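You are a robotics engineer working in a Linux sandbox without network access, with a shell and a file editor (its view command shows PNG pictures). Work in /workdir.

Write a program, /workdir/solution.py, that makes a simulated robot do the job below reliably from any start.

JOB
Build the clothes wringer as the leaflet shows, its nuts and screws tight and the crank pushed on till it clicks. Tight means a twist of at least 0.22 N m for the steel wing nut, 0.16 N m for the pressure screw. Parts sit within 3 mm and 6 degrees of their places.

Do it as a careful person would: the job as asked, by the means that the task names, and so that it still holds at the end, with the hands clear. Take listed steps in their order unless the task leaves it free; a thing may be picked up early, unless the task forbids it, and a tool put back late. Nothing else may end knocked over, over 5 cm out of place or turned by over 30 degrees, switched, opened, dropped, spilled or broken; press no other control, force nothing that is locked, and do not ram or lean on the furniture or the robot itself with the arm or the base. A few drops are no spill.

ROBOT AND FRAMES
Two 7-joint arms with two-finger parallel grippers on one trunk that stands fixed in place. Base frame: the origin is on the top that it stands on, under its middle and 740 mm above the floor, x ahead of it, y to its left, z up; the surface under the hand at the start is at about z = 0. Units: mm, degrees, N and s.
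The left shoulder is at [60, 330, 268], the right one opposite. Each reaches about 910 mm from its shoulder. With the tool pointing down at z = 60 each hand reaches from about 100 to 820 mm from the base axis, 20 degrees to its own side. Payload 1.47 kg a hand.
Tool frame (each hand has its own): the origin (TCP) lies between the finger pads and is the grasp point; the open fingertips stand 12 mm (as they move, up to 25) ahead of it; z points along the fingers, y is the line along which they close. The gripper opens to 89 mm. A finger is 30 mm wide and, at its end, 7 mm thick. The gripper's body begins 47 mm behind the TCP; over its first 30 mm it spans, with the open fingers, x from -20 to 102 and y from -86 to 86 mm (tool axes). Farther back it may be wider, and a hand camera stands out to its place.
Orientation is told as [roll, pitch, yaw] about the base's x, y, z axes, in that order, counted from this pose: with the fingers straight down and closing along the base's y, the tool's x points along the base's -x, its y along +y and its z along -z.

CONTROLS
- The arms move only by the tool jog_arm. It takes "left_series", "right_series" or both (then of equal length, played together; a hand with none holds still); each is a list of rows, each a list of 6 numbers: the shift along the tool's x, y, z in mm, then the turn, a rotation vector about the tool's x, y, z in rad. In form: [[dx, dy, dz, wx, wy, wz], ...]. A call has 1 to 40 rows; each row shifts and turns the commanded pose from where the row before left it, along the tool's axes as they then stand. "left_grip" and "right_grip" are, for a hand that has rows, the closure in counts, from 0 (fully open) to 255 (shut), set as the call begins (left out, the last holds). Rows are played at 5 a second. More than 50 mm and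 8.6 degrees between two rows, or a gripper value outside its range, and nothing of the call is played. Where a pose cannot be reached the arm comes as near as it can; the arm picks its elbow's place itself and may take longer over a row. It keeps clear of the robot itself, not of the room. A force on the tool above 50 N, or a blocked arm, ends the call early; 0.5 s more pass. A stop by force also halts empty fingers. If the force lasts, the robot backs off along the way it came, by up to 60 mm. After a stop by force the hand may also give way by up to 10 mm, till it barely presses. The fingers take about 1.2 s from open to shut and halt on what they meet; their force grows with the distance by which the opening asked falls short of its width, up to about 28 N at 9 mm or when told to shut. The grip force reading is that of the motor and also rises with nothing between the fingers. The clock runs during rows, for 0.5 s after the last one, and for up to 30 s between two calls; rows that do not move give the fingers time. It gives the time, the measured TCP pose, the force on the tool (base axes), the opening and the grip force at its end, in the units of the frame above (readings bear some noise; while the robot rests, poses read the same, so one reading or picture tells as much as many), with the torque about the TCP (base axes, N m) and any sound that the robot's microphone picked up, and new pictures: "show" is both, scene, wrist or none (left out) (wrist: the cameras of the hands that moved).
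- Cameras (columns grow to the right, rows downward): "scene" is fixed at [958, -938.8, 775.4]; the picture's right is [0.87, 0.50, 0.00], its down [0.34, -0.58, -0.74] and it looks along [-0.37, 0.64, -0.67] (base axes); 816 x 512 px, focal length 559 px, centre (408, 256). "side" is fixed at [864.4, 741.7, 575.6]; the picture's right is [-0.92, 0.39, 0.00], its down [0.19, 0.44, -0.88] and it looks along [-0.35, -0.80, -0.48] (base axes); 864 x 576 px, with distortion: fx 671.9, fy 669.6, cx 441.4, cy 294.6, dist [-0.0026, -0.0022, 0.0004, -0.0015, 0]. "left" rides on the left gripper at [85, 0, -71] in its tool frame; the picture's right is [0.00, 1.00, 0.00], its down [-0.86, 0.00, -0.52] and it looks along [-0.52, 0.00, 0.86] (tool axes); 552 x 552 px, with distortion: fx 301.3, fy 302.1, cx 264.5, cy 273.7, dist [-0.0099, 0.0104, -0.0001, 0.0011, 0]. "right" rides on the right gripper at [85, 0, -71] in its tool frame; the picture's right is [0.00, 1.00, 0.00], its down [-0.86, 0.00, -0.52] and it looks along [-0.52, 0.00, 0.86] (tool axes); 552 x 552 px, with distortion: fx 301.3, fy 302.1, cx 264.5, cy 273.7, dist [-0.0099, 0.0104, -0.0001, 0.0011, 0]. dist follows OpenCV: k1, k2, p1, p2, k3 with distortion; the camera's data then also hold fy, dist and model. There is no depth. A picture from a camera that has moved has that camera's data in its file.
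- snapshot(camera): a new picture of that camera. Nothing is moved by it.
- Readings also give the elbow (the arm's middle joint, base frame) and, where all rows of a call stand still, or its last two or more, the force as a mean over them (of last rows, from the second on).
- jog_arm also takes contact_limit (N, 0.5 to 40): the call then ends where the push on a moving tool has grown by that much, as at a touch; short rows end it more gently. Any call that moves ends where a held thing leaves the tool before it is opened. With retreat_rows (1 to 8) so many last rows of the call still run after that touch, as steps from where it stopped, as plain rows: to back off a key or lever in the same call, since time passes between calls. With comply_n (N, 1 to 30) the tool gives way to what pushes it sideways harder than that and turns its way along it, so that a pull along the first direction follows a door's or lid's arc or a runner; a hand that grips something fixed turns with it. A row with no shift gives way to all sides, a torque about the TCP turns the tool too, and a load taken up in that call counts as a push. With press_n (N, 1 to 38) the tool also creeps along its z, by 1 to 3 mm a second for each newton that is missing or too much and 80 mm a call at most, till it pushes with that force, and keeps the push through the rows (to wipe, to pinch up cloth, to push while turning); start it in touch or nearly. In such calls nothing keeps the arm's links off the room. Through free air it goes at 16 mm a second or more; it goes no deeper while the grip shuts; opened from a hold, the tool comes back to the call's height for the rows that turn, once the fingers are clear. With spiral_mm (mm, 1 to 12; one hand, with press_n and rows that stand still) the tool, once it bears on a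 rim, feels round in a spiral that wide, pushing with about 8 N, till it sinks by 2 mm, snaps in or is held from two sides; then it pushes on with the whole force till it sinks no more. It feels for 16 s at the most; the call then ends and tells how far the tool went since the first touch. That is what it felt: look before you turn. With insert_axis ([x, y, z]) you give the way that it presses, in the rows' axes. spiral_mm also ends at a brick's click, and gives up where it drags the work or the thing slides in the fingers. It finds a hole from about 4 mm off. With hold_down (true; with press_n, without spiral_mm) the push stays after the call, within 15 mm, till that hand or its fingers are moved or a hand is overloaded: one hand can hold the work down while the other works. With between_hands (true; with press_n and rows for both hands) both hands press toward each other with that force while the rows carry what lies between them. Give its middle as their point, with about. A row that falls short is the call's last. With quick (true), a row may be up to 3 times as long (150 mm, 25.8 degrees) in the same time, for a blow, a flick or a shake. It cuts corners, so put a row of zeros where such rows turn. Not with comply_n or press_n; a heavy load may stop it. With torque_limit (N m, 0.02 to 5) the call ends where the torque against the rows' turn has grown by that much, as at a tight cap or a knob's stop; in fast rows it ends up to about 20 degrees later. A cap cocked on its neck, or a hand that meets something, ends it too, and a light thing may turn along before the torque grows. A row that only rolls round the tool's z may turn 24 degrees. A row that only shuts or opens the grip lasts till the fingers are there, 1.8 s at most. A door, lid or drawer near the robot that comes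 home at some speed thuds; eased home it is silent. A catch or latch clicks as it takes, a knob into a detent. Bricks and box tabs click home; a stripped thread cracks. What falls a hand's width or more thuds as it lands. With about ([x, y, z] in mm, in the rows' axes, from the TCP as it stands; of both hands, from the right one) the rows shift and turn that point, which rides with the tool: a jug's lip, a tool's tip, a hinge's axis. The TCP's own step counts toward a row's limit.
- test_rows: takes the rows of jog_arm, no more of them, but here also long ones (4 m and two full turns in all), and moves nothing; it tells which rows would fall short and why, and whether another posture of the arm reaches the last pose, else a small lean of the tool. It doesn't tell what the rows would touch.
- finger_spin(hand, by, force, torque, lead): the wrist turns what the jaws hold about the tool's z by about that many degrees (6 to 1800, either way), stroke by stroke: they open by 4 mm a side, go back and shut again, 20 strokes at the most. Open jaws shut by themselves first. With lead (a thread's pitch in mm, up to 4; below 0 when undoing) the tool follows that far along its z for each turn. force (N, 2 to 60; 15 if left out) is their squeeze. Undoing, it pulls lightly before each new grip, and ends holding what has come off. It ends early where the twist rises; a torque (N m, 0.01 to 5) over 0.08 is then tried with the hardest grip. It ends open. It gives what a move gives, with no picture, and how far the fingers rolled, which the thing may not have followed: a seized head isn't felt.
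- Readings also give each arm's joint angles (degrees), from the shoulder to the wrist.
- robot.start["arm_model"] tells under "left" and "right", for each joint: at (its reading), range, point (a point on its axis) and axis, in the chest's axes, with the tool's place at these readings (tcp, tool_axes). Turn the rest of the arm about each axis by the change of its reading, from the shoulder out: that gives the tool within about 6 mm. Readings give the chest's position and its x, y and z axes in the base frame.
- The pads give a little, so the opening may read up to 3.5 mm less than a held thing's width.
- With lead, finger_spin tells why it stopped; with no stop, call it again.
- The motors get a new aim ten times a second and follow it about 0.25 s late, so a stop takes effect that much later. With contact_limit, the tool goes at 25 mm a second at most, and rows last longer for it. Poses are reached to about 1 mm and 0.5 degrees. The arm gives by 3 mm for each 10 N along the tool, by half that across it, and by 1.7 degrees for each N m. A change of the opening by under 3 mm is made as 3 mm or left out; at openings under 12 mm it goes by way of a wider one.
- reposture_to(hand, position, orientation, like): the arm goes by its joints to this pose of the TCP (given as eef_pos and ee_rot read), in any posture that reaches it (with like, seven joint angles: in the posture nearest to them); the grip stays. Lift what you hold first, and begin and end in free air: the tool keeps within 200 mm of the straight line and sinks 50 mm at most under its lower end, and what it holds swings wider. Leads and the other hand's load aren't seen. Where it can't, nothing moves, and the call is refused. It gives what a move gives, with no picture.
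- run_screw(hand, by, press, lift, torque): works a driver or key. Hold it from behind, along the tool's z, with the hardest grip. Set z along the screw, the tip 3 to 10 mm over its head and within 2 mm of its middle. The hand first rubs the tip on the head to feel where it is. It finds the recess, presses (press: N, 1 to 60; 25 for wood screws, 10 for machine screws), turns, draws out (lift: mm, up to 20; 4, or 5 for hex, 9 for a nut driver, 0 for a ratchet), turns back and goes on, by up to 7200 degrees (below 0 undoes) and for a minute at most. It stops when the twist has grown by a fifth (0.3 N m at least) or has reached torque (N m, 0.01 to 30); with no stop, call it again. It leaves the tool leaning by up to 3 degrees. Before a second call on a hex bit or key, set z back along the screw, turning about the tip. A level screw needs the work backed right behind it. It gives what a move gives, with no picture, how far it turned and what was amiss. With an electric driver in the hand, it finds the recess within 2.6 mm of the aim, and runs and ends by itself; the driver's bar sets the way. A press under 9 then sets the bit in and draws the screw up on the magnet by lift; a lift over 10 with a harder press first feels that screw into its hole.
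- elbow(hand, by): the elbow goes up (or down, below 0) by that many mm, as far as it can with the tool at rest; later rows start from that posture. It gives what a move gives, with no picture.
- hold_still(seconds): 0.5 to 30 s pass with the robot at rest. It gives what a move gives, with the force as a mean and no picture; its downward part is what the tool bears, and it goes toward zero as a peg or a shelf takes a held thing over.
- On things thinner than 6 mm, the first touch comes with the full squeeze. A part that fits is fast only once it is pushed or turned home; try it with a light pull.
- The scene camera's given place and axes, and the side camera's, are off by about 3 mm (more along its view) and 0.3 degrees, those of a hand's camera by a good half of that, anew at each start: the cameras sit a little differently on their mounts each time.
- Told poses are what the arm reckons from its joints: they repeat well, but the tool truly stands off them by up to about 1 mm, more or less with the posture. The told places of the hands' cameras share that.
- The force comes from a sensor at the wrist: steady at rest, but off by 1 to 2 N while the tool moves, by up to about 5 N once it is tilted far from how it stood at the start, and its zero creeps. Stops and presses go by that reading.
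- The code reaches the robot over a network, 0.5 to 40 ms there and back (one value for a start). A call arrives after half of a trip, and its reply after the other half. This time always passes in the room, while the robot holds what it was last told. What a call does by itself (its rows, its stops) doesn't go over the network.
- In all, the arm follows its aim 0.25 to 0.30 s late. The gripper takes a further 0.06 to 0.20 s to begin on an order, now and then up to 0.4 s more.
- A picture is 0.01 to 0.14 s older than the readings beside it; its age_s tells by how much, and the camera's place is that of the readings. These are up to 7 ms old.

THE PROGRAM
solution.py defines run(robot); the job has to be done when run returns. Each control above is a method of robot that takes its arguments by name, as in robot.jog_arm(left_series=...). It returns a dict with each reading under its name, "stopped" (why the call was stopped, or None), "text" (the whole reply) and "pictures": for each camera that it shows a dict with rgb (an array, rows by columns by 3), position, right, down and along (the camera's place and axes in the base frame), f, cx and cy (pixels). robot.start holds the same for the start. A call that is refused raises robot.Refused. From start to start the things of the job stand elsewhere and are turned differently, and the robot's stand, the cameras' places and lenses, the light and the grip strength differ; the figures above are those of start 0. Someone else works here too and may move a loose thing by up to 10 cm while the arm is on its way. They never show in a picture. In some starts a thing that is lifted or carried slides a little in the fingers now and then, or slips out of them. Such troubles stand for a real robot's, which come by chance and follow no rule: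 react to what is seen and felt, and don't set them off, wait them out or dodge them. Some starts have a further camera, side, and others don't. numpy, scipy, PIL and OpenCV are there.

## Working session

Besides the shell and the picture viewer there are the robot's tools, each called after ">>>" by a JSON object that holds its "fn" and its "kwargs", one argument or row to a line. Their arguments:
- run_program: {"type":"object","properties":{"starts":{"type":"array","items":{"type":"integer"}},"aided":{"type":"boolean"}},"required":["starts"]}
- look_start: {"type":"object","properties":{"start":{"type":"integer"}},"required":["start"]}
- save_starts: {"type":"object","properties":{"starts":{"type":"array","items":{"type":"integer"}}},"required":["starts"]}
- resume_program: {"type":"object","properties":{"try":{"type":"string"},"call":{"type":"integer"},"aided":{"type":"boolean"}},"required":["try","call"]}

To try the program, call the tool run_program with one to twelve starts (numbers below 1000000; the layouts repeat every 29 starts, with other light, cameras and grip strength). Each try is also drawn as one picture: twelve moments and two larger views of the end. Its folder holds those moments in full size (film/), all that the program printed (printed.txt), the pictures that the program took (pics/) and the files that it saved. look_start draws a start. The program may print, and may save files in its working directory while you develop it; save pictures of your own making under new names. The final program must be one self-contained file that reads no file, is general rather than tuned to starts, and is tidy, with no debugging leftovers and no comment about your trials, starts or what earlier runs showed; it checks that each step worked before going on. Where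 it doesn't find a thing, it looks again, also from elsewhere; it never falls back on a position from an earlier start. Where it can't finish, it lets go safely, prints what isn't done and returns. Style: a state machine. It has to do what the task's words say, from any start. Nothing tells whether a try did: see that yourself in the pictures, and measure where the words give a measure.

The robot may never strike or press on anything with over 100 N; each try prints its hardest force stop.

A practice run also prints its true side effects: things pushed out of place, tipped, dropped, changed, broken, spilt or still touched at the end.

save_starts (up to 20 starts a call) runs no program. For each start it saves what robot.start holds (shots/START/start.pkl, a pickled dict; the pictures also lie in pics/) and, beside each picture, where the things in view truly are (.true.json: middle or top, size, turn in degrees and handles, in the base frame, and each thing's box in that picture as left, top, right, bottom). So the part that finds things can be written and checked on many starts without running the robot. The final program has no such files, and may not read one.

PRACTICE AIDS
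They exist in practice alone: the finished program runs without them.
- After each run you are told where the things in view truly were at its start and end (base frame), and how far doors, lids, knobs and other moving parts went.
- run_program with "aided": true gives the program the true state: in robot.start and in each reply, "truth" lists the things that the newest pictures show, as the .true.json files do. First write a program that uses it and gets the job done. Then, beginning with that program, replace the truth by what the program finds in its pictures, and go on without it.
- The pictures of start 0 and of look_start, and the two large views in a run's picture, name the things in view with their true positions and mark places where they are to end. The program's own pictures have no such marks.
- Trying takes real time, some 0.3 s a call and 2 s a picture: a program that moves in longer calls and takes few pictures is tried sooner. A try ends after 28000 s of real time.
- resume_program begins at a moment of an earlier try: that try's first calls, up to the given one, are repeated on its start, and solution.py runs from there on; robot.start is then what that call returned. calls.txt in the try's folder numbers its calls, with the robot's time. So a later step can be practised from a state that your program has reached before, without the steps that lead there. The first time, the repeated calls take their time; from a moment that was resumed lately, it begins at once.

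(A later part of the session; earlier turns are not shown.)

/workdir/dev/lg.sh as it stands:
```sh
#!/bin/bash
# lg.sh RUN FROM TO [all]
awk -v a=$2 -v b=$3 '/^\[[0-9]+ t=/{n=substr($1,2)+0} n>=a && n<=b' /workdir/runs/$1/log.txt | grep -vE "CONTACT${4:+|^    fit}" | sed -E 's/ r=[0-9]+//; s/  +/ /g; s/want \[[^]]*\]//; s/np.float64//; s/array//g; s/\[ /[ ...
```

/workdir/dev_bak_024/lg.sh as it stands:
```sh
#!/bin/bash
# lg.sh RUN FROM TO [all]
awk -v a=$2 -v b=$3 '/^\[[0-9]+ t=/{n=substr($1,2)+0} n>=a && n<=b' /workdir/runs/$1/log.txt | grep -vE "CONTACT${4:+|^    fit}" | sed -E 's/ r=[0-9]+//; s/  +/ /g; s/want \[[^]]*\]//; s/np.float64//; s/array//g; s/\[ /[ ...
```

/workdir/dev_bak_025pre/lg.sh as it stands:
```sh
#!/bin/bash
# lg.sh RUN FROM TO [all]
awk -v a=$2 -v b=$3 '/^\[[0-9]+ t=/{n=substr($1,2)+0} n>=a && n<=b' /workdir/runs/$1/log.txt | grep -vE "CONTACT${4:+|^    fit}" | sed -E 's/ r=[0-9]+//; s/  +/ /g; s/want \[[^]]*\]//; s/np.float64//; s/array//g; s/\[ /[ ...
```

View /workdir/pics/m.png

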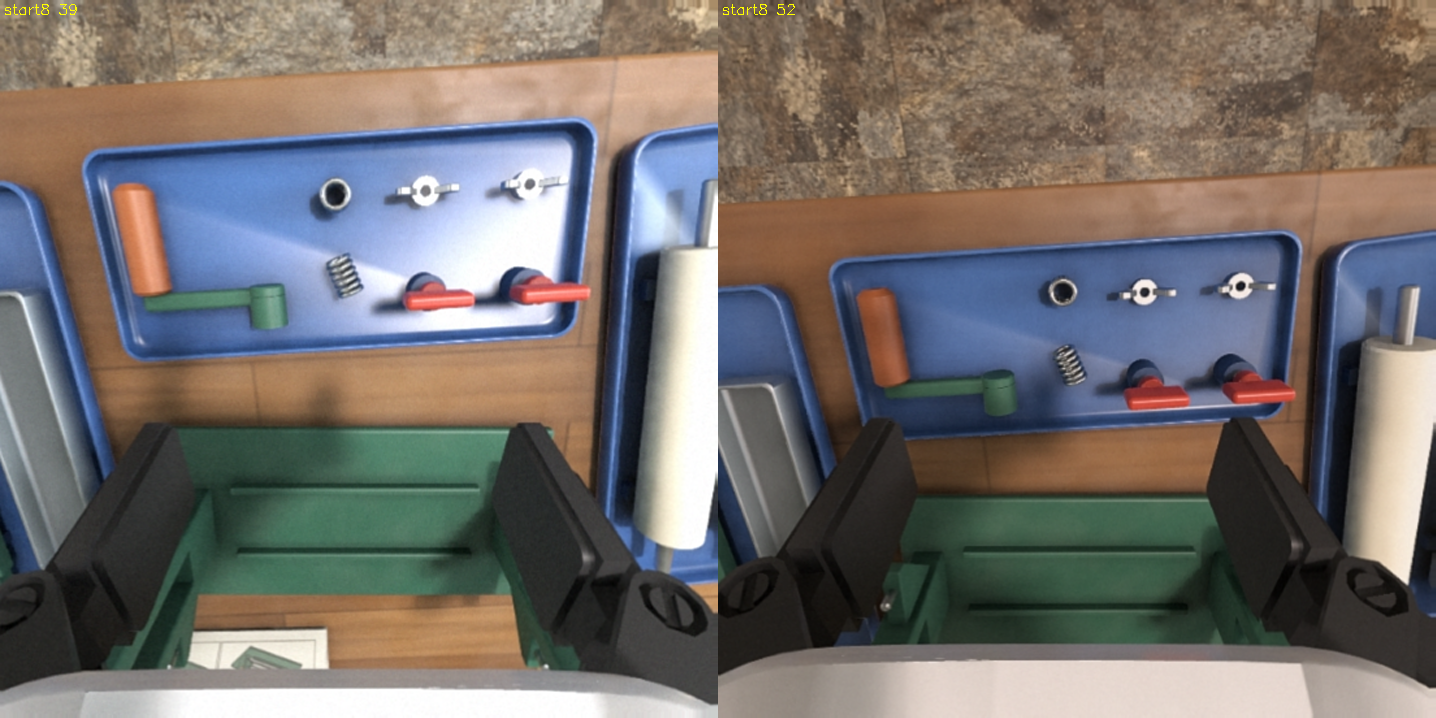

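>>> {"fn": "run_program", "kwargs": {
  "starts": [116,119,120,121,123,125,127,130,132,133,138,144],
  "aided": false
}}

```text
start 116: the program ran to its end; ended at 1488 s after 698 calls; force stops 0; side effects: none; picture: runs/026_start116/film.png
truly, at the start (base frame, mm): wringer frame middle [462.0, -173.0, 104.0], turned 94.0 degrees; drip pan middle [535.0, 45.0, 14.0], turned -178.0 degrees; plain roller middle [525.0, -376.0, 24.0], turned 90.0 degrees; crank roller middle [525.0, -448.0, 24.0], turned 90.0 degrees; brass bearing middle [640.0, -515.0, 14.0], turned 90.0 degrees; saddle block middle [508.0, -512.0, 18.0], turned -130.0 degrees; coil spring middle [605.0, -167.0, 16.0], turned 88.0 degrees; feed board middle [553.0, -598.0, 21.0], turned 12.0 degrees; brass bearing middle [565.0, -515.0, 14.0], turned 90.0 degrees; saddle block middle [387.0, -511.0, 18.0], turned 114.0 degrees; coil spring middle [665.0, -169.0, 16.0], turned 88.0 degrees; feed board middle [569.0, 269.0, 22.0], turned 178.0 degrees; pressure bar middle [532.0, 114.0, 20.0], turned -178.0 degrees; top beam middle [530.0, 183.0, 22.0], turned -178.0 degrees; steel wing nut middle [661.0, -281.0, 14.0], turned 88.0 degrees; pressure screw middle [603.0, -279.0, 29.0], turned 88.0 degrees
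truly, at the end (base frame, mm): wringer frame middle [462.0, -173.0, 104.0], turned 94.0 degrees; drip pan middle [462.0, -173.0, 22.0], turned -87.0 degrees; plain roller middle [463.0, -174.0, 70.0], turned -176.0 degrees; crank roller middle [460.0, -161.0, 110.0], turned -176.0 degrees; brass bearing middle [455.0, -56.0, 66.0], turned 94.0 degrees; saddle block middle [470.0, -292.0, 136.0], turned -86.0 degrees; coil spring middle [470.0, -291.0, 150.0], turned 97.0 degrees; feed board middle [514.0, -169.0, 78.0], turned 94.0 degrees; brass bearing middle [470.0, -292.0, 66.0], turned 94.0 degrees; saddle block middle [455.0, -56.0, 136.0], turned -86.0 degrees; coil spring middle [455.0, -56.0, 150.0], turned 88.0 degrees; feed board middle [410.0, -178.0, 78.0], turned 94.0 degrees; pressure bar middle [462.0, -174.0, 168.0], turned -86.0 degrees; top beam middle [462.0, -174.0, 192.0], turned 94.0 degrees; steel wing nut middle [449.0, -292.0, 210.0], turned 104.0 degrees; pressure screw middle [458.0, -116.0, 201.0], turned 162.0 degrees
END ('finish', None) calls 698 t 1487.6 real 7587

start 119: the program ran to its end; ended at 1586 s after 744 calls; force stops 0; side effects: none; picture: runs/026_start119/film.png
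truly, at the start (base frame, mm): wringer frame middle [453.0, -207.0, 104.0], turned 89.0 degrees; drip pan middle [493.0, 25.0, 14.0], turned 174.0 degrees; plain roller middle [524.0, -427.0, 24.0], turned 95.0 degrees; crank roller middle [530.0, -499.0, 24.0], turned 95.0 degrees; brass bearing middle [651.0, -557.0, 14.0], turned 95.0 degrees; saddle block middle [497.0, -571.0, 18.0], turned 95.0 degrees; coil spring middle [604.0, -195.0, 16.0], turned 94.0 degrees; feed board middle [542.0, -632.0, 20.0], turned -175.0 degrees; brass bearing middle [576.0, -564.0, 14.0], turned 95.0 degrees; saddle block middle [422.0, -577.0, 18.0], turned 95.0 degrees; coil spring middle [664.0, -191.0, 16.0], turned 94.0 degrees; feed board middle [535.0, 228.0, 20.0], turned 177.0 degrees; pressure bar middle [529.0, 87.0, 20.0], turned 177.0 degrees; top beam middle [532.0, 155.0, 22.0], turned 177.0 degrees; steel wing nut middle [671.0, -303.0, 14.0], turned 94.0 degrees; pressure screw middle [613.0, -306.0, 29.0], turned 94.0 degrees
truly, at the end (base frame, mm): wringer frame middle [453.0, -207.0, 104.0], turned 89.0 degrees; drip pan middle [452.0, -206.0, 22.0], turned -91.0 degrees; plain roller middle [452.0, -206.0, 70.0], turned 179.0 degrees; crank roller middle [454.0, -194.0, 110.0], turned 179.0 degrees; brass bearing middle [454.0, -89.0, 66.0], turned 89.0 degrees; saddle block middle [451.0, -325.0, 136.0], turned 89.0 degrees; coil spring middle [450.0, -326.0, 150.0], turned 94.0 degrees; feed board middle [401.0, -207.0, 78.0], turned 89.0 degrees; brass bearing middle [451.0, -325.0, 66.0], turned 89.0 degrees; saddle block middle [454.0, -89.0, 136.0], turned 89.0 degrees; coil spring middle [453.0, -90.0, 150.0], turned 98.0 degrees; feed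 board middle [332.0, -204.0, 19.0], turned 78.0 degrees; pressure bar middle [453.0, -206.0, 168.0], turned -91.0 degrees; top beam middle [453.0, -207.0, 192.0], turned -91.0 degrees; steel wing nut middle [431.0, -325.0, 210.0], turned -81.0 degrees; pressure screw middle [454.0, -149.0, 201.0], turned 159.0 degrees
END ('finish', 'far feed board') calls 744 t 1586.1 real 8096

start 120: the program ran to its end; ended at 1580 s after 757 calls; force stops 0; side effects: none; picture: runs/026_start120/film.png
truly, at the start (base frame, mm): wringer frame middle [466.0, -228.0, 104.0], turned 91.0 degrees; drip pan middle [523.0, 7.0, 14.0], turned 177.0 degrees; plain roller middle [518.0, -434.0, 24.0], turned 94.0 degrees; crank roller middle [523.0, -506.0, 24.0], turned 94.0 degrees; brass bearing middle [660.0, -559.0, 14.0], turned -118.0 degrees; saddle block middle [488.0, -577.0, 18.0], turned 94.0 degrees; coil spring middle [600.0, -208.0, 16.0], turned 90.0 degrees; feed board middle [533.0, -639.0, 20.0], turned -176.0 degrees; brass bearing middle [568.0, -572.0, 14.0], turned 94.0 degrees; saddle block middle [413.0, -583.0, 18.0], turned 94.0 degrees; coil spring middle [660.0, -208.0, 16.0], turned 90.0 degrees; feed board middle [533.0, 217.0, 20.0], turned 177.0 degrees; pressure bar middle [526.0, 75.0, 20.0], turned 177.0 degrees; top beam middle [529.0, 144.0, 22.0], turned 177.0 degrees; steel wing nut middle [660.0, -320.0, 14.0], turned 90.0 degrees; pressure screw middle [602.0, -320.0, 29.0], turned 90.0 degrees
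truly, at the end (base frame, mm): wringer frame middle [466.0, -228.0, 104.0], turned 91.0 degrees; drip pan middle [466.0, -226.0, 22.0], turned -89.0 degrees; plain roller middle [466.0, -228.0, 70.0], turned -179.0 degrees; crank roller middle [465.0, -215.0, 110.0], turned -179.0 degrees; brass bearing middle [464.0, -110.0, 66.0], turned -89.0 degrees; saddle block middle [468.0, -346.0, 136.0], turned 91.0 degrees; coil spring middle [469.0, -346.0, 150.0], turned 88.0 degrees; feed board middle [518.0, -226.0, 78.0], turned 91.0 degrees; brass bearing middle [468.0, -346.0, 66.0], turned 91.0 degrees; saddle block middle [464.0, -110.0, 136.0], turned 91.0 degrees; coil spring middle [464.0, -111.0, 150.0], turned 102.0 degrees; feed board middle [413.0, -229.0, 78.0], turned 91.0 degrees; pressure bar middle [466.0, -227.0, 168.0], turned -89.0 degrees; top beam middle [465.0, -228.0, 192.0], turned -89.0 degrees; steel wing nut middle [448.0, -346.0, 210.0], turned 106.0 degrees; pressure screw middle [465.0, -170.0, 201.0], turned 144.0 degrees
END ('finish', None) calls 757 t 1579.9 real 8384

start 121: the program ran to its end; ended at 1609 s after 793 calls; force stops 0; side effects: none; picture: runs/026_start121/film.png
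truly, at the start (base frame, mm): wringer frame middle [450.0, -200.0, 104.0], turned 88.0 degrees; drip pan middle [521.0, 3.0, 14.0], turned -178.0 degrees; plain roller middle [539.0, -425.0, 24.0], turned 86.0 degrees; crank roller middle [535.0, -495.0, 24.0], turned 86.0 degrees; brass bearing middle [645.0, -571.0, 14.0], turned 86.0 degrees; saddle block middle [642.0, -636.0, 18.0], turned 159.0 degrees; coil spring middle [600.0, -208.0, 16.0], turned 90.0 degrees; feed board middle [466.0, -658.0, 22.0], turned -9.0 degrees; brass bearing middle [554.0, -588.0, 14.0], turned -80.0 degrees; saddle block middle [416.0, -557.0, 18.0], turned 86.0 degrees; coil spring middle [660.0, -208.0, 16.0], turned 90.0 degrees; feed board middle [540.0, 251.0, 21.0], turned 17.0 degrees; pressure bar middle [518.0, 72.0, 20.0], turned -178.0 degrees; top beam middle [516.0, 141.0, 22.0], turned -178.0 degrees; steel wing nut middle [660.0, -320.0, 14.0], turned 90.0 degrees; pressure screw middle [602.0, -320.0, 29.0], turned 90.0 degrees
truly, at the end (base frame, mm): wringer frame middle [450.0, -200.0, 104.0], turned 88.0 degrees; drip pan middle [451.0, -200.0, 22.0], turned -92.0 degrees; plain roller middle [451.0, -201.0, 70.0], turned 178.0 degrees; crank roller middle [450.0, -188.0, 110.0], turned 178.0 degrees; brass bearing middle [455.0, -82.0, 66.0], turned 88.0 degrees; saddle block middle [455.0, -83.0, 136.0], turned -92.0 degrees; coil spring middle [445.0, -319.0, 150.0], turned 85.0 degrees; feed board middle [503.0, -203.0, 78.0], turned 88.0 degrees; brass bearing middle [446.0, -319.0, 66.0], turned -92.0 degrees; saddle block middle [445.0, -319.0, 136.0], turned 88.0 degrees; coil spring middle [454.0, -82.0, 150.0], turned 81.0 degrees; feed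 board middle [398.0, -199.0, 78.0], turned -92.0 degrees; pressure bar middle [450.0, -200.0, 168.0], turned -92.0 degrees; top beam middle [451.0, -201.0, 192.0], turned -92.0 degrees; steel wing nut middle [475.0, -83.0, 210.0], turned -47.0 degrees; pressure screw middle [453.0, -143.0, 201.0], turned 155.0 degrees
END ('finish', None) calls 793 t 1609.3 real 8431

start 123: the program ran to its end; ended at 1645 s after 814 calls; force stops 0; side effects: none; picture: runs/026_start123/film.png
truly, at the start (base frame, mm): wringer frame middle [455.0, -112.0, 104.0], turned 92.0 degrees; drip pan middle [525.0, 104.0, 14.0], turned 180.0 degrees; plain roller middle [551.0, -329.0, 24.0], turned 89.0 degrees; crank roller middle [550.0, -401.0, 24.0], turned 89.0 degrees; brass bearing middle [664.0, -471.0, 14.0], turned 89.0 degrees; saddle block middle [509.0, -469.0, 18.0], turned 89.0 degrees; coil spring middle [599.0, -110.0, 16.0], turned 93.0 degrees; feed board middle [549.0, -535.0, 20.0], turned 179.0 degrees; brass bearing middle [604.0, -464.0, 14.0], turned 172.0 degrees; saddle block middle [409.0, -457.0, 18.0], turned -19.0 degrees; coil spring middle [659.0, -107.0, 16.0], turned 93.0 degrees; feed board middle [585.0, 332.0, 22.0], turned 167.0 degrees; pressure bar middle [525.0, 173.0, 20.0], turned 180.0 degrees; top beam middle [525.0, 242.0, 22.0], turned -180.0 degrees; steel wing nut middle [664.0, -219.0, 14.0], turned 93.0 degrees; pressure screw middle [606.0, -222.0, 29.0], turned 93.0 degrees
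truly, at the end (base frame, mm): wringer frame middle [454.0, -113.0, 104.0], turned 92.0 degrees; drip pan middle [455.0, -113.0, 22.0], turned 91.0 degrees; plain roller middle [453.0, -114.0, 70.0], turned -178.0 degrees; crank roller middle [454.0, -100.0, 110.0], turned -178.0 degrees; brass bearing middle [450.0, 5.0, 66.0], turned 92.0 degrees; saddle block middle [458.0, -231.0, 136.0], turned 92.0 degrees; coil spring middle [457.0, -230.0, 150.0], turned 96.0 degrees; feed board middle [507.0, -110.0, 78.0], turned 92.0 degrees; brass bearing middle [458.0, -231.0, 66.0], turned -88.0 degrees; saddle block middle [450.0, 5.0, 136.0], turned 92.0 degrees; coil spring middle [450.0, 6.0, 150.0], turned 101.0 degrees; feed board middle [402.0, -114.0, 78.0], turned 92.0 degrees; pressure bar middle [454.0, -113.0, 168.0], turned 92.0 degrees; top beam middle [454.0, -113.0, 192.0], turned 92.0 degrees; steel wing nut middle [438.0, -231.0, 210.0], turned 132.0 degrees; pressure screw middle [452.0, -55.0, 201.0], turned 163.0 degrees
END ('finish', None) calls 814 t 1644.8 real 8446

start 125: the program ran to its end; ended at 1472 s after 723 calls; force stops 0; side effects: none; picture: runs/026_start125/film.png
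truly, at the start (base frame, mm): wringer frame middle [444.0, -219.0, 104.0], turned 90.0 degrees; drip pan middle [535.0, -3.0, 14.0], turned 180.0 degrees; plain roller middle [536.0, -416.0, 24.0], turned 91.0 degrees; crank roller middle [536.0, -488.0, 24.0], turned 91.0 degrees; brass bearing middle [652.0, -555.0, 14.0], turned 91.0 degrees; saddle block middle [497.0, -557.0, 18.0], turned 91.0 degrees; coil spring middle [600.0, -208.0, 16.0], turned 90.0 degrees; feed board middle [538.0, -621.0, 20.0], turned -179.0 degrees; brass bearing middle [577.0, -556.0, 14.0], turned 91.0 degrees; saddle block middle [422.0, -557.0, 18.0], turned 91.0 degrees; coil spring middle [660.0, -208.0, 16.0], turned 90.0 degrees; feed board middle [536.0, 208.0, 20.0], turned 180.0 degrees; pressure bar middle [535.0, 66.0, 20.0], turned 180.0 degrees; top beam middle [536.0, 135.0, 22.0], turned 180.0 degrees; steel wing nut middle [660.0, -320.0, 14.0], turned 90.0 degrees; pressure screw middle [602.0, -320.0, 29.0], turned 90.0 degrees
truly, at the end (base frame, mm): wringer frame middle [444.0, -218.0, 104.0], turned 90.0 degrees; drip pan middle [444.0, -217.0, 22.0], turned -90.0 degrees; plain roller middle [443.0, -220.0, 70.0], turned -180.0 degrees; crank roller middle [444.0, -206.0, 110.0], turned -180.0 degrees; brass bearing middle [443.0, -101.0, 66.0], turned 90.0 degrees; saddle block middle [444.0, -337.0, 136.0], turned 90.0 degrees; coil spring middle [443.0, -337.0, 150.0], turned 90.0 degrees; feed board middle [497.0, -218.0, 78.0], turned 90.0 degrees; brass bearing middle [444.0, -337.0, 66.0], turned 90.0 degrees; saddle block middle [443.0, -101.0, 136.0], turned 90.0 degrees; coil spring middle [444.0, -102.0, 150.0], turned 84.0 degrees;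 feed board middle [391.0, -219.0, 78.0], turned 90.0 degrees; pressure bar middle [443.0, -218.0, 168.0], turned -90.0 degrees; top beam middle [444.0, -218.0, 192.0], turned -90.0 degrees; steel wing nut middle [464.0, -100.0, 210.0], turned 120.0 degrees; pressure screw middle [444.0, -160.0, 201.0], turned 159.0 degrees
END ('finish', None) calls 723 t 1471.5 real 7887

start 127: the program ran to its end; ended at 1482 s after 698 calls; force stops 0; side effects: none; picture: runs/026_start127/film.png
truly, at the start (base frame, mm): wringer frame middle [452.0, -205.0, 104.0], turned 82.0 degrees; drip pan middle [550.0, 18.0, 14.0], turned -174.0 degrees; plain roller middle [525.0, -426.0, 24.0], turned 90.0 degrees; crank roller middle [525.0, -498.0, 24.0], turned 90.0 degrees; brass bearing middle [640.0, -565.0, 14.0], turned 90.0 degrees; saddle block middle [485.0, -565.0, 18.0], turned 90.0 degrees; coil spring middle [620.0, -219.0, 16.0], turned 92.0 degrees; feed board middle [509.0, -652.0, 22.0], turned 165.0 degrees; brass bearing middle [565.0, -565.0, 14.0], turned 90.0 degrees; saddle block middle [410.0, -565.0, 18.0], turned 90.0 degrees; coil spring middle [680.0, -217.0, 16.0], turned 92.0 degrees; feed board middle [527.0, 228.0, 20.0], turned -174.0 degrees; pressure bar middle [543.0, 86.0, 20.0], turned -174.0 degrees; top beam middle [535.0, 155.0, 22.0], turned -174.0 degrees; steel wing nut middle [685.0, -329.0, 14.0], turned 92.0 degrees; pressure screw middle [627.0, -331.0, 29.0], turned 92.0 degrees
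truly, at the end (base frame, mm): wringer frame middle [452.0, -205.0, 104.0], turned 82.0 degrees; drip pan middle [453.0, -203.0, 22.0], turned -98.0 degrees; plain roller middle [451.0, -206.0, 70.0], turned 172.0 degrees; crank roller middle [454.0, -193.0, 110.0], turned 172.0 degrees; brass bearing middle [469.0, -89.0, 66.0], turned 82.0 degrees; saddle block middle [435.0, -322.0, 136.0], turned 82.0 degrees; coil spring middle [436.0, -322.0, 150.0], turned 89.0 degrees; feed board middle [504.0, -212.0, 78.0], turned 82.0 degrees; brass bearing middle [435.0, -322.0, 66.0], turned 82.0 degrees; saddle block middle [469.0, -89.0, 136.0], turned -98.0 degrees; coil spring middle [471.0, -89.0, 150.0], turned 91.0 degrees; feed board middle [400.0, -198.0, 78.0], turned 82.0 degrees; pressure bar middle [453.0, -205.0, 168.0], turned -98.0 degrees; top beam middle [453.0, -205.0, 192.0], turned -98.0 degrees; steel wing nut middle [415.0, -319.0, 210.0], turned -58.0 degrees; pressure screw middle [461.0, -147.0, 201.0], turned -29.0 degrees
END ('finish', None) calls 698 t 1482.3 real 7777

start 130: the program ran to its end; ended at 1522 s after 704 calls; force stops 0; side effects: none; picture: runs/026_start130/film.png
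truly, at the start (base frame, mm): wringer frame middle [467.0, -198.0, 104.0], turned 92.0 degrees; drip pan middle [525.0, 4.0, 14.0], turned -180.0 degrees; plain roller middle [525.0, -426.0, 24.0], turned 90.0 degrees; crank roller middle [525.0, -496.0, 24.0], turned 90.0 degrees; brass bearing middle [640.0, -565.0, 14.0], turned 90.0 degrees; saddle block middle [485.0, -565.0, 18.0], turned 90.0 degrees; coil spring middle [613.0, -202.0, 16.0], turned 93.0 degrees; feed board middle [548.0, -655.0, 22.0], turned 164.0 degrees; brass bearing middle [543.0, -556.0, 14.0], turned 57.0 degrees; saddle block middle [410.0, -565.0, 18.0], turned 90.0 degrees; coil spring middle [673.0, -199.0, 16.0], turned 93.0 degrees; feed board middle [470.0, 250.0, 20.0], turned -8.0 degrees; pressure bar middle [525.0, 73.0, 20.0], turned -180.0 degrees; top beam middle [468.0, 133.0, 21.0], turned -178.0 degrees; steel wing nut middle [679.0, -311.0, 14.0], turned 93.0 degrees; pressure screw middle [621.0, -314.0, 29.0], turned 93.0 degrees
truly, at the end (base frame, mm): wringer frame middle [467.0, -198.0, 104.0], turned 92.0 degrees; drip pan middle [467.0, -200.0, 22.0], turned 92.0 degrees; plain roller middle [466.0, -200.0, 70.0], turned -178.0 degrees; crank roller middle [468.0, -186.0, 110.0], turned -178.0 degrees; brass bearing middle [463.0, -81.0, 66.0], turned 92.0 degrees; saddle block middle [464.0, -81.0, 136.0], turned 92.0 degrees; coil spring middle [471.0, -317.0, 150.0], turned 105.0 degrees; feed board middle [520.0, -196.0, 78.0], turned 92.0 degrees; brass bearing middle [471.0, -317.0, 66.0], turned 92.0 degrees; saddle block middle [471.0, -317.0, 136.0], turned 92.0 degrees; coil spring middle [465.0, -81.0, 150.0], turned 97.0 degrees; feed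 board middle [415.0, -201.0, 78.0], turned -88.0 degrees; pressure bar middle [468.0, -199.0, 168.0], turned 92.0 degrees; top beam middle [466.0, -198.0, 192.0], turned -88.0 degrees; steel wing nut middle [451.0, -317.0, 210.0], turned 101.0 degrees; pressure screw middle [464.0, -140.0, 201.0], turned 148.0 degrees
END ('finish', None) calls 704 t 1521.9 real 8086

start 132: the program ran to its end; ended at 1732 s after 927 calls; force stops 0; side effects: wringer leaflet is still touched; picture: runs/026_start132/film.png
truly, at the start (base frame, mm): wringer frame middle [467.0, -212.0, 104.0], turned 92.0 degrees; drip pan middle [533.0, -6.0, 14.0], turned -179.0 degrees; plain roller middle [518.0, -442.0, 24.0], turned 97.0 degrees; crank roller middle [527.0, -513.0, 24.0], turned 97.0 degrees; brass bearing middle [650.0, -567.0, 14.0], turned 97.0 degrees; saddle block middle [510.0, -582.0, 18.0], turned 117.0 degrees; coil spring middle [610.0, -216.0, 16.0], turned 95.0 degrees; feed board middle [544.0, -646.0, 20.0], turned -173.0 degrees; brass bearing middle [576.0, -576.0, 14.0], turned 97.0 degrees; saddle block middle [422.0, -596.0, 18.0], turned 97.0 degrees; coil spring middle [670.0, -211.0, 16.0], turned 95.0 degrees; feed board middle [530.0, 205.0, 20.0], turned -179.0 degrees; pressure bar middle [583.0, 60.0, 18.0], turned 0.0 degrees; top beam middle [572.0, 132.0, 23.0], turned 6.0 degrees; steel wing nut middle [679.0, -322.0, 14.0], turned 95.0 degrees; pressure screw middle [621.0, -327.0, 29.0], turned 95.0 degrees
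truly, at the end (base frame, mm): wringer frame middle [467.0, -212.0, 104.0], turned 92.0 degrees; drip pan middle [466.0, -210.0, 22.0], turned -89.0 degrees; plain roller middle [466.0, -213.0, 70.0], turned -178.0 degrees; crank roller middle [466.0, -199.0, 110.0], turned -178.0 degrees; brass bearing middle [463.0, -94.0, 66.0], turned 92.0 degrees; saddle block middle [463.0, -94.0, 136.0], turned -88.0 degrees; coil spring middle [469.0, -331.0, 150.0], turned 109.0 degrees; feed board middle [519.0, -209.0, 78.0], turned 92.0 degrees; brass bearing middle [470.0, -330.0, 66.0], turned 92.0 degrees; saddle block middle [470.0, -330.0, 136.0], turned 92.0 degrees; coil spring middle [463.0, -93.0, 150.0], turned 102.0 degrees; feed board middle [414.0, -214.0, 78.0], turned 92.0 degrees; pressure bar middle [466.0, -212.0, 168.0], turned 92.0 degrees; top beam middle [466.0, -212.0, 192.0], turned 91.0 degrees; steel wing nut middle [483.0, -93.0, 210.0], turned -46.0 degrees; pressure screw middle [468.0, -270.0, 201.0], turned -51.0 degrees
END ('finish', None) calls 927 t 1731.6 real 9654

start 133: the program ran to its end; ended at 1453 s after 692 calls; force stops 0; side effects: none; picture: runs/026_start133/film.png
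truly, at the start (base frame, mm): wringer frame middle [445.0, -213.0, 104.0], turned 94.0 degrees; drip pan middle [546.0, 2.0, 14.0], turned -177.0 degrees; plain roller middle [495.0, -429.0, 24.0], turned 94.0 degrees; crank roller middle [500.0, -501.0, 24.0], turned 94.0 degrees; brass bearing middle [620.0, -560.0, 14.0], turned 94.0 degrees; saddle block middle [465.0, -572.0, 18.0], turned 94.0 degrees; coil spring middle [600.0, -208.0, 16.0], turned 90.0 degrees; feed board middle [510.0, -634.0, 20.0], turned -176.0 degrees; brass bearing middle [545.0, -566.0, 14.0], turned 94.0 degrees; saddle block middle [391.0, -577.0, 18.0], turned 94.0 degrees; coil spring middle [660.0, -208.0, 16.0], turned 90.0 degrees; feed board middle [536.0, 213.0, 20.0], turned -177.0 degrees; pressure bar middle [543.0, 71.0, 20.0], turned -177.0 degrees; top beam middle [540.0, 140.0, 22.0], turned -177.0 degrees; steel wing nut middle [660.0, -320.0, 14.0], turned 90.0 degrees; pressure screw middle [602.0, -320.0, 29.0], turned 90.0 degrees
truly, at the end (base frame, mm): wringer frame middle [445.0, -213.0, 104.0], turned 94.0 degrees; drip pan middle [446.0, -211.0, 22.0], turned -86.0 degrees; plain roller middle [446.0, -213.0, 70.0], turned -176.0 degrees; crank roller middle [445.0, -201.0, 110.0], turned -176.0 degrees; brass bearing middle [438.0, -96.0, 66.0], turned 94.0 degrees; saddle block middle [453.0, -331.0, 136.0], turned 94.0 degrees; coil spring middle [453.0, -333.0, 150.0], turned 96.0 degrees; feed board middle [497.0, -209.0, 78.0], turned 94.0 degrees; brass bearing middle [453.0, -331.0, 66.0], turned 94.0 degrees; saddle block middle [438.0, -96.0, 136.0], turned 94.0 degrees; coil spring middle [438.0, -96.0, 150.0], turned 94.0 degrees;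 feed board middle [392.0, -217.0, 78.0], turned 94.0 degrees; pressure bar middle [445.0, -214.0, 168.0], turned -86.0 degrees; top beam middle [446.0, -213.0, 192.0], turned -87.0 degrees; steel wing nut middle [458.0, -94.0, 210.0], turned 136.0 degrees; pressure screw middle [442.0, -155.0, 201.0], turned 162.0 degrees
END ('finish', None) calls 692 t 1453.0 real 7797

start 138: the program ran to its end; ended at 1493 s after 710 calls; force stops 0; side effects: none; picture: runs/026_start138/film.png
truly, at the start (base frame, mm): wringer frame middle [454.0, -201.0, 104.0], turned 83.0 degrees; drip pan middle [525.0, 4.0, 14.0], turned -180.0 degrees; plain roller middle [528.0, -415.0, 24.0], turned 89.0 degrees; crank roller middle [528.0, -487.0, 24.0], turned 89.0 degrees; brass bearing middle [642.0, -557.0, 14.0], turned 89.0 degrees; saddle block middle [487.0, -555.0, 18.0], turned 89.0 degrees; coil spring middle [599.0, -203.0, 16.0], turned 90.0 degrees; feed board middle [526.0, -621.0, 20.0], turned 179.0 degrees; brass bearing middle [578.0, -544.0, 14.0], turned -69.0 degrees; saddle block middle [412.0, -555.0, 18.0], turned 89.0 degrees; coil spring middle [659.0, -203.0, 16.0], turned 90.0 degrees; feed board middle [573.0, 233.0, 22.0], turned 175.0 degrees; pressure bar middle [525.0, 73.0, 20.0], turned -180.0 degrees; top beam middle [525.0, 142.0, 22.0], turned 180.0 degrees; steel wing nut middle [659.0, -315.0, 14.0], turned 90.0 degrees; pressure screw middle [601.0, -315.0, 29.0], turned 90.0 degrees
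truly, at the end (base frame, mm): wringer frame middle [454.0, -201.0, 104.0], turned 83.0 degrees; drip pan middle [455.0, -200.0, 22.0], turned -97.0 degrees; plain roller middle [454.0, -201.0, 70.0], turned 174.0 degrees; crank roller middle [455.0, -189.0, 110.0], turned 173.0 degrees; brass bearing middle [468.0, -84.0, 66.0], turned 83.0 degrees; saddle block middle [440.0, -319.0, 136.0], turned 83.0 degrees; coil spring middle [440.0, -320.0, 150.0], turned 81.0 degrees; feed board middle [506.0, -207.0, 78.0], turned 83.0 degrees; brass bearing middle [441.0, -319.0, 66.0], turned -97.0 degrees; saddle block middle [467.0, -84.0, 136.0], turned 83.0 degrees; coil spring middle [466.0, -84.0, 150.0], turned 85.0 degrees; feed board middle [402.0, -196.0, 78.0], turned 83.0 degrees; pressure bar middle [455.0, -201.0, 168.0], turned -97.0 degrees; top beam middle [454.0, -201.0, 192.0], turned -96.0 degrees; steel wing nut middle [420.0, -316.0, 210.0], turned 99.0 degrees; pressure screw middle [461.0, -143.0, 201.0], turned 153.0 degrees
END ('finish', None) calls 710 t 1492.8 real 7843

start 144: the program ran to its end; ended at 1154 s after 551 calls; force stops 0; side effects: none; picture: runs/026_start144/film.png
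truly, at the start (base frame, mm): wringer frame middle [448.0, -216.0, 104.0], turned 89.0 degrees; drip pan middle [521.0, -5.0, 14.0], turned -179.0 degrees; plain roller middle [525.0, -426.0, 24.0], turned 90.0 degrees; crank roller middle [525.0, -496.0, 24.0], turned 90.0 degrees; brass bearing middle [640.0, -565.0, 14.0], turned 90.0 degrees; saddle block middle [485.0, -565.0, 18.0], turned 90.0 degrees; coil spring middle [618.0, -217.0, 16.0], turned 93.0 degrees; feed board middle [566.0, -661.0, 22.0], turned -19.0 degrees; brass bearing middle [565.0, -565.0, 14.0], turned 90.0 degrees; saddle block middle [410.0, -565.0, 18.0], turned 90.0 degrees; coil spring middle [678.0, -214.0, 16.0], turned 93.0 degrees; feed board middle [516.0, 206.0, 20.0], turned -179.0 degrees; pressure bar middle [519.0, 64.0, 20.0], turned -179.0 degrees; top beam middle [518.0, 133.0, 22.0], turned -179.0 degrees; steel wing nut middle [683.0, -325.0, 14.0], turned 93.0 degrees; pressure screw middle [625.0, -328.0, 29.0], turned 93.0 degrees
truly, at the end (base frame, mm): wringer frame middle [448.0, -216.0, 104.0], turned 89.0 degrees; drip pan middle [448.0, -217.0, 22.0], turned -91.0 degrees; plain roller middle [449.0, -217.0, 70.0], turned 179.0 degrees; crank roller middle [448.0, -202.0, 110.0], turned 179.0 degrees; brass bearing middle [449.0, -98.0, 66.0], turned 89.0 degrees; saddle block middle [449.0, -98.0, 136.0], turned -91.0 degrees; coil spring middle [446.0, -335.0, 150.0], turned 98.0 degrees; feed board middle [566.0, -661.0, 22.0], turned -19.0 degrees; brass bearing middle [447.0, -335.0, 66.0], turned 89.0 degrees; saddle block middle [446.0, -334.0, 136.0], turned 89.0 degrees; coil spring middle [449.0, -97.0, 150.0], turned 118.0 degrees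; feed board middle [516.0, 206.0, 20.0], turned -179.0 degrees; pressure bar middle [449.0, -217.0, 168.0], turned -91.0 degrees; top beam middle [448.0, -217.0, 192.0], turned -91.0 degrees; steel wing nut middle [427.0, -334.0, 210.0], turned -83.0 degrees; pressure screw middle [607.0, -327.0, 12.0], turned 6.0 degrees
END ('finish', 'left pressure screw') calls 551 t 1153.6 real 5878
```

```bash
cd /workdir/runs; for d in 026_start*; do echo "== $d $(tail -1 $d/log.txt)"; awk '/^\[[0-9]+ t=/{st=$1" "$4" "$5" "$6" "$7} /^Setback|leant|heard|Not done|^No |does not seem|Traceback/{print st" :: "$0}' $d/log.txt | cut -c1-210 | grep -v "press_crank.*snap" ; grep -c snap $d/log.txt; done
```

```text
== 026_start116 END ('finish', None) calls 698 t 1487.6 real 7587
[250 take: pressure bar  :: Setback: the right arm was stopped: stopped in row 4 (right hand): the held thing left the tool; the commanded pose is now the measured one
1
== 026_start119 END ('finish', 'far feed board') calls 744 t 1586.1 real 8096
[69 try_beside: drip pan  :: Setback: the drip pan has slid in the fingers
[655 check: near feed board :: Setback: the near feed board is not to be seen in its place
[743 search: far feed board :: No board is to be found that can be taken.
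[743 finish: far feed board :: Not done: far feed board, crank
0
== 026_start120 END ('finish', None) calls 757 t 1579.9 real 8384
[65 try_beside: drip pan  :: Setback: the drip pan has slid in the fingers
[250 approach: left spring ('right', :: Setback: the spring is no longer where it was
1
== 026_start121 END ('finish', None) calls 793 t 1609.3 real 8431
[26 approach: drip pan ('right', :: Setback: the pan is no longer where it was
[314 carry: right wing nut :: Setback: the right arm did not arrive: stopped in row 5 (right hand): the held thing left the tool; the commanded pose is now the measured one
[608 carry: near feed board :: Setback: the frame is no longer where it was
[637 carry: near feed board :: Setback: the frame is no longer where it was
1
== 026_start123 END ('finish', None) calls 814 t 1644.8 real 8446
[78 try_beside: drip pan  :: Setback: the drip pan has slid in the fingers
[128 try_beside: drip pan  :: Setback: the drip pan has slid in the fingers
[476 take: left wing nut :: Setback: the right arm was stopped: stopped in row 3 (right hand): the held thing left the tool; the commanded pose is now the measured one
1
== 026_start125 END ('finish', None) calls 723 t 1471.5 real 7887
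[240 approach: left spring ('right', :: Setback: the spring is no longer where it was
1
== 026_start127 END ('finish', None) calls 698 t 1482.3 real 7777
[572 carry: near feed board :: Setback: the frame is no longer where it was
1
== 026_start130 END ('finish', None) calls 704 t 1521.9 real 8086
[34 carry: drip pan (50.0, :: Setback: the right arm did not arrive: stopped in row 6 (right hand): the held thing left the tool; the commanded pose is now the measured one
1
== 026_start132 END ('finish', None) calls 927 t 1731.6 real 9654
[598 take: left pressure screw :: Setback: the right arm was stopped: stopped in row 4 (right hand): the held thing left the tool; the commanded pose is now the measured one
[802 try_beside: far feed board :: Setback: the far feed board does not go in
[806 carry: far feed board :: Setback: the right arm was stopped: stopped in row 13 (right hand): the force on the tool changed by as much as was asked; the commanded pose now lies on the row's line, as far alo
1
== 026_start133 END ('finish', None) calls 692 t 1453.0 real 7797
1
== 026_start138 END ('finish', None) calls 710 t 1492.8 real 7843
1
== 026_start144 END ('finish', 'left pressure screw') calls 551 t 1153.6 real 5878
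[513 carry: left pressure screw :: Setback: the right arm did not arrive: stopped in row 5 (right hand): the held thing left the tool; the commanded pose is now the measured one
[518 approach: left pressure screw :: Setback: the screw is no longer where it was
[550 search: left pressure screw :: No screw is to be found that can be taken.
[550 finish: left pressure screw :: Not done: left pressure screw, near feed board, far feed board, crank
0
```

```bash
cd /workdir/dev; ./lg.sh 026_start119 612 760 | cut -c1-150 | head -120
```

```text
[619 t=1333] let_go: left pressure screw 
[621 t=1336] check: left pressure screw 
 fit v623 screw d [-0.06 -1.17 -1.66 -0.96 -1.1 0.89] like 0.27
 fit v623 screw d [-0.6 -1.78 -4.69 -0.51 -4.37 1.1] like 0.29
 fit v625 screw d [-0.1 0.78 -1.12 1.08 -0.74 -0.85] like 0.29
 fit v625 screw d [-0.54 1.51 -3.17 0.91 -3.33 -0.84] like 0.30
 fit v627 screw d [0.5 -2.06 -0.62 -2.16 0.29 0.95] like 0.32
 fit v627 screw d [-1.58 -5.22 -3.16 -3.8 1.62 -0.66] like 0.35
 INSPECT left pressure screw like 0.77 [0.5 -2.06 -0.62 -2.16 0.29 0.95]
[627 t=1346] choose: near feed board 
[627 t=1346] approach: near feed board ('left', ([20. , 3.67, 15.27]), (0.0), 59.6, 0.0, True, 20)
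 fit v632 board d [-3.45 0.52 3.73 -0.03 -0.39 0.12] like 0.98
 fit v632 board d [-0.15 0.1 1.12 -2.84 -0.14 0.09] like 0.97
 fit v632 board d [0.48 0. 0.19 -0.07 -0.11 -0.06] like 0.96
 fit v634 board d [-2.98 0.37 1.62 0.33 -0.07 0.03] like 0.94
 fit v634 board d [-0.41 0.02 0.49 -2.23 0.02 0.03] like 0.92
 fit v634 board d [0.27 0.02 0.42 -0.17 -0.11 -0.02] like 0.94
[634 t=1357] take: near feed board 
[637 t=1363] carry: near feed board (45.6, ([-0.7 , 0.4 , -0.5 , -0.09, -0.09, -0.02]))
 fit v639 board d [0.11 -0.22 -1.18 0.08 -0.06 0.05] like 0.85
 fit v639 board d [-0.06 -0.17 -1. 0.74 -0.01 0.04] like 0.86
 fit v639 frame d [-0.05 0.73 -0.04 -0. 0.01 0.13] like 0.37
 fit v641 board d [0.28 0.05 0.03 0.16 0.05 -0.03] like 0.86
 fit v641 board d [0.54 0.1 0.16 0.7 0.15 -0.05] like 0.87
 fit v641 frame d [-0.66 -0.35 -0.02 0.04 -0.01 -0.11] like 0.27
 t1374 h 10.6/12.4 off [0.7 -0.2 0.3]  F [-0.1 -0.1 0.] T [0.01 0. 0.] 
 t1375 h 9.4/11.2 off [-0. -0.7 0.3]  F [-0. -0.1 0.] T [-0. 0. -0.01] 
 t1376 h 8.4/10.0 off [-0. 1.1 -0.7]  F [-0.1 -0. -0.] T [0.02 0. 0.] 
[644 t=1376] insert: near feed board 
 STOP t1378 h 4.9/4.9 off [-0.7 0.1 0.1]  F [1. 0.2 1.6] T [0.01 0.18 -0.02] 
 t1379 h 4.9/3.8 off [-0.3 -0.3 -0.1]  F [0.8 0.4 2.3] T [-0.02 0.1 -0.05] 
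 t1380 h 4.9/2.7 off [-0.3 -0.3 0.1]  F [2.1 0.1 5.2] T [-0.02 0.12 -0.04] 
[647 t=1380] try_beside: near feed board 
 t1382 h 9.2/9.4 off [0.2 0. 0.2]  F [-0.1 -0. 0.] T [0.01 -0.03 0.] 
 t1383 h 8.8/9.3 off [0.8 0.4 0.3]  F [-0. -0.1 -0.1] T [-0.02 0.01 -0.01] 
 t1384 h 8.3/8.1 off [2.4 0.5 0.3]  F [0. -0.2 -0.] T [0.03 0.01 0.] 
 t1385 h 7.0/6.9 off [0.9 0.1 -0.8]  F [0.1 -0.2 0.] T [0.03 0.01 -0.01] 
[651 t=1385] insert: near feed board 
 STOP t1387 h 3.8/3.7 off [0.9 1. -0.7]  F [0.5 0. 1.3] T [0.02 0.04 0.04] 
 t1388 h 3.8/2.7 off [0.9 1. -0.7]  F [1.2 -0.2 3.2] T [-0. 0.08 0.02] 
[653 t=1388] let_go: near feed board 
[655 t=1392] check: near feed board 
 fit v660 board d [1.04 0.09 -2.54 0.9 -2.54 0.03] like 0.21
 fit v660 board d [0.9 -3.17 -9.91 3.77 0.4 1.85] like 0.28
 fit v662 board d [0.4 0.03 -1.21 1.18 -1.07 0.26] like 0.16
 fit v662 board d [1.47 0.16 -3.33 3.94 0.88 -0.36] like 0.13
 elbow {'hand': 'right', 'by': 62.4745556636347} -> [-24.9, -273.8, 548.0]
 fit v665 board d [0.9 0.63 -0.36 -0.04 0.04 0.23] like 0.17
 fit v665 board d [1.02 -0.66 -11.9 2.36 -1.01 -0.19] like 0.20
 INSPECT near feed board like 0.24 [1.04 0.09 -2.54 0.9 -2.54 0.03]
Setback: the near feed board is not to be seen in its place
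[665 t=1415] recover: near feed board 
[667 t=1418] search: near feed board 
 fit v669 board d [0.29 -0.46 0.01 0.03 -0.01 0.] like 0.54
 took in [('board', 0.69, [331.0, -200.0, 6.0])] missing []
[669 t=1422] choose: near feed board 
[669 t=1422] approach: near feed board ('right', ([0. , 0. , 20.9]), 2.0, 58.0, 0.0, False, 0)
 fit v671 board d [0.21 0.92 0.87 0.15 -0.13 0.] like 1.01
 fit v671 board d [-0.04 0.81 1.52 -0.24 -0.44 0.02] like 0.99
 fit v671 board d [0.15 -0.04 0.19 0. 0.07 0.01] like 1.01
 fit v673 board d [1.38 0. 0.77 -0.13 0.25 -0.] like 1.00
 fit v673 board d [0.08 0.01 0.7 -0.15 -0.05 -0.01] like 0.99
 fit v673 board d [-0.06 -0.01 0.36 0. 0.15 0.] like 1.01
[673 t=1432] take: near feed board 
[676 t=1438] carry: near feed board (44.1, ([0. , -0.2 , -0.6 , 0.05, -0.01, 0.01]))
 fit v678 board d [0.15 -0.07 -0.29 -0.03 0.03 0.15] like 0.92
 fit v678 board d [0.26 -0.08 -0.27 -0.58 0.04 0.15] like 0.93
 fit v680 board d [0.22 0.01 0.04 -0.03 0.03 -0.] like 0.96
 fit v680 board d [0.45 -0. 0.07 -0.51 0.06 -0.] like 0.96
 t1449 h 27.3/26.4 off [-0.3 1.4 0.3]  F [0.2 0. 0.2] T [0.05 0.01 -0.] 
 t1451 h 26.1/25.2 off [-0.8 0.3 0.3]  F [-0.2 0.1 0.] T [-0.04 -0.04 0.01] 
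 t1452 h 24.5/24.0 off [0.6 -0.2 -0.7]  F [0.1 0.1 0.] T [0.02 -0.01 0.01] 
[683 t=1452] insert: near feed board 
 t1454 h 18.3/18.0 off [0.2 0.2 0.3]  F [0.1 0. 0.3] T [-0.02 -0.01 0.] 
 t1456 h 5.2/4.5 off [-0.3 -0.5 0.3]  F [0.1 -0. 0.] T [0. -0.01 0.01] 
 STOP t1458 h 0.2/0.2 off [0.7 0.2 -0.7]  F [-0. -0.2 1.7] T [-0.02 -0.03 0.04] 
 t1459 h 0.3/-0.9 off [0.3 -0.4 -0.5]  F [0.1 -0.1 3.] T [-0.11 -0.16 -0.01] 
[687 t=1459] let_go: near feed board 
[689 t=1462] choose: near feed board 
[689 t=1462] approach: near feed board ('left', ([-20. , -3.67, 15.27]), (0.0), 59.6, 0.0, True, 20)
 fit v692 board d [2.3 -0.48 3.03 0.33 0.36 -0.39] like 0.98
 fit v692 board d [2.3 -0.48 3.03 0.33 0.36 -0.39] like 0.98
 fit v692 board d [-3.84 0.27 0.09 0.04 0.02 -0.09] like 0.97
 fit v694 board d [3.39 -0.31 1.57 -0.35 0.19 0.11] like 0.94
 fit v694 board d [1.93 -0.21 1.3 0.31 0.01 0.07] like 0.92
 fit v694 board d [-1.53 0.18 0.33 0.14 0.07 -0.05] like 0.92
[694 t=1473] take: near feed board 
[697 t=1479] carry: near feed board (45.6, ([-1.3 , 0.9 , -0.3 , -0.14, -0.19, -0.04]))
 fit v699 board d [0.05 0.14 -1.4 -0.03 -0.24 -0.34] like 0.85
 fit v699 board d [0.12 0.12 -1.3 -0.46 -0.27 -0.35] like 0.86
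 fit v699 frame d [0.2 0.64 -0.02 -0.02 0.02 0.21] like 0.36
 fit v701 board d [-0.2 -0.03 0.08 -0.14 -0.03 -0.03] like 0.86
 fit v701 board d [-0.27 -0.06 0.2 -0.67 -0.09 -0.04] like 0.86
 fit v701 frame d [-0.73 -0.24 -0.03 0.04 -0.02 -0.14] like 0.28
 t1489 h 9.9/12.4 off [-1.7 0. -0.2]  F [-0.1 -0. 0.1] T [-0.01 0.01 -0.] 
 t1490 h 8.6/11.2 off [-0.4 -0.5 -0.2]  F [-0.1 -0.1 0.1] T [-0.01 -0. -0.01] 
 t1491 h 7.2/10.0 off [0.6 0.4 0.8]  F [-0.2 -0.1 0.] T [-0.01 -0. 0.] 
[704 t=1491] insert: near feed board 
 STOP t1493 h 4.3/4.4 off [-0.4 -0.2 -0.3]  F [-1.9 -1.2 3.] T [0.06 0.16 0.04] 
 t1494 h 4.3/3.2 off [-0.5 -0.2 -0.5]  F [-0.8 -0.2 0.7] T [0. -0.01 -0.02] 
 t1495 h 3.5/2.1 off [-0.9 -0.2 0.5]  F [-4.2 -1.4 3.5] T [-0.01 -0.16 -0.1] 
 t1497 h 3.5/1.0 off [-0.9 -0.1 0.5]  F [-3.1 -0.7 4.3] T [0.02 -0.03 -0.08] 
[708 t=1497] let_go: near feed board 
[710 t=1500] check: near feed board 
 fit v713 board d [0.39 -1.07 0.54 -0.07 -0.08 0.11] like 0.76
 fit v713 board d [0.43 -1.11 0.77 -0.42 -0.18 0.12] like 0.76
 INSPECT near feed board like 0.87 [0.39 -1.07 0.54 -0.07 -0.08 0.11]
[713 t=1510] choose: far feed board 
[713 t=1510] search: far feed board 
 took in [] missing ['board']
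[715 t=1515] choose: far feed board 
[715 t=1515] search: far feed board 
 took in [] missing ['board']
[717 t=1519] choose: far feed board 
[717 t=1519] search: far feed board 
 took in [] missing ['board']
[719 t=1524] choose: far feed board 
[719 t=1524] search: far feed board 
 took in [] missing ['board']
[722 t=1531] choose: far feed board 
```

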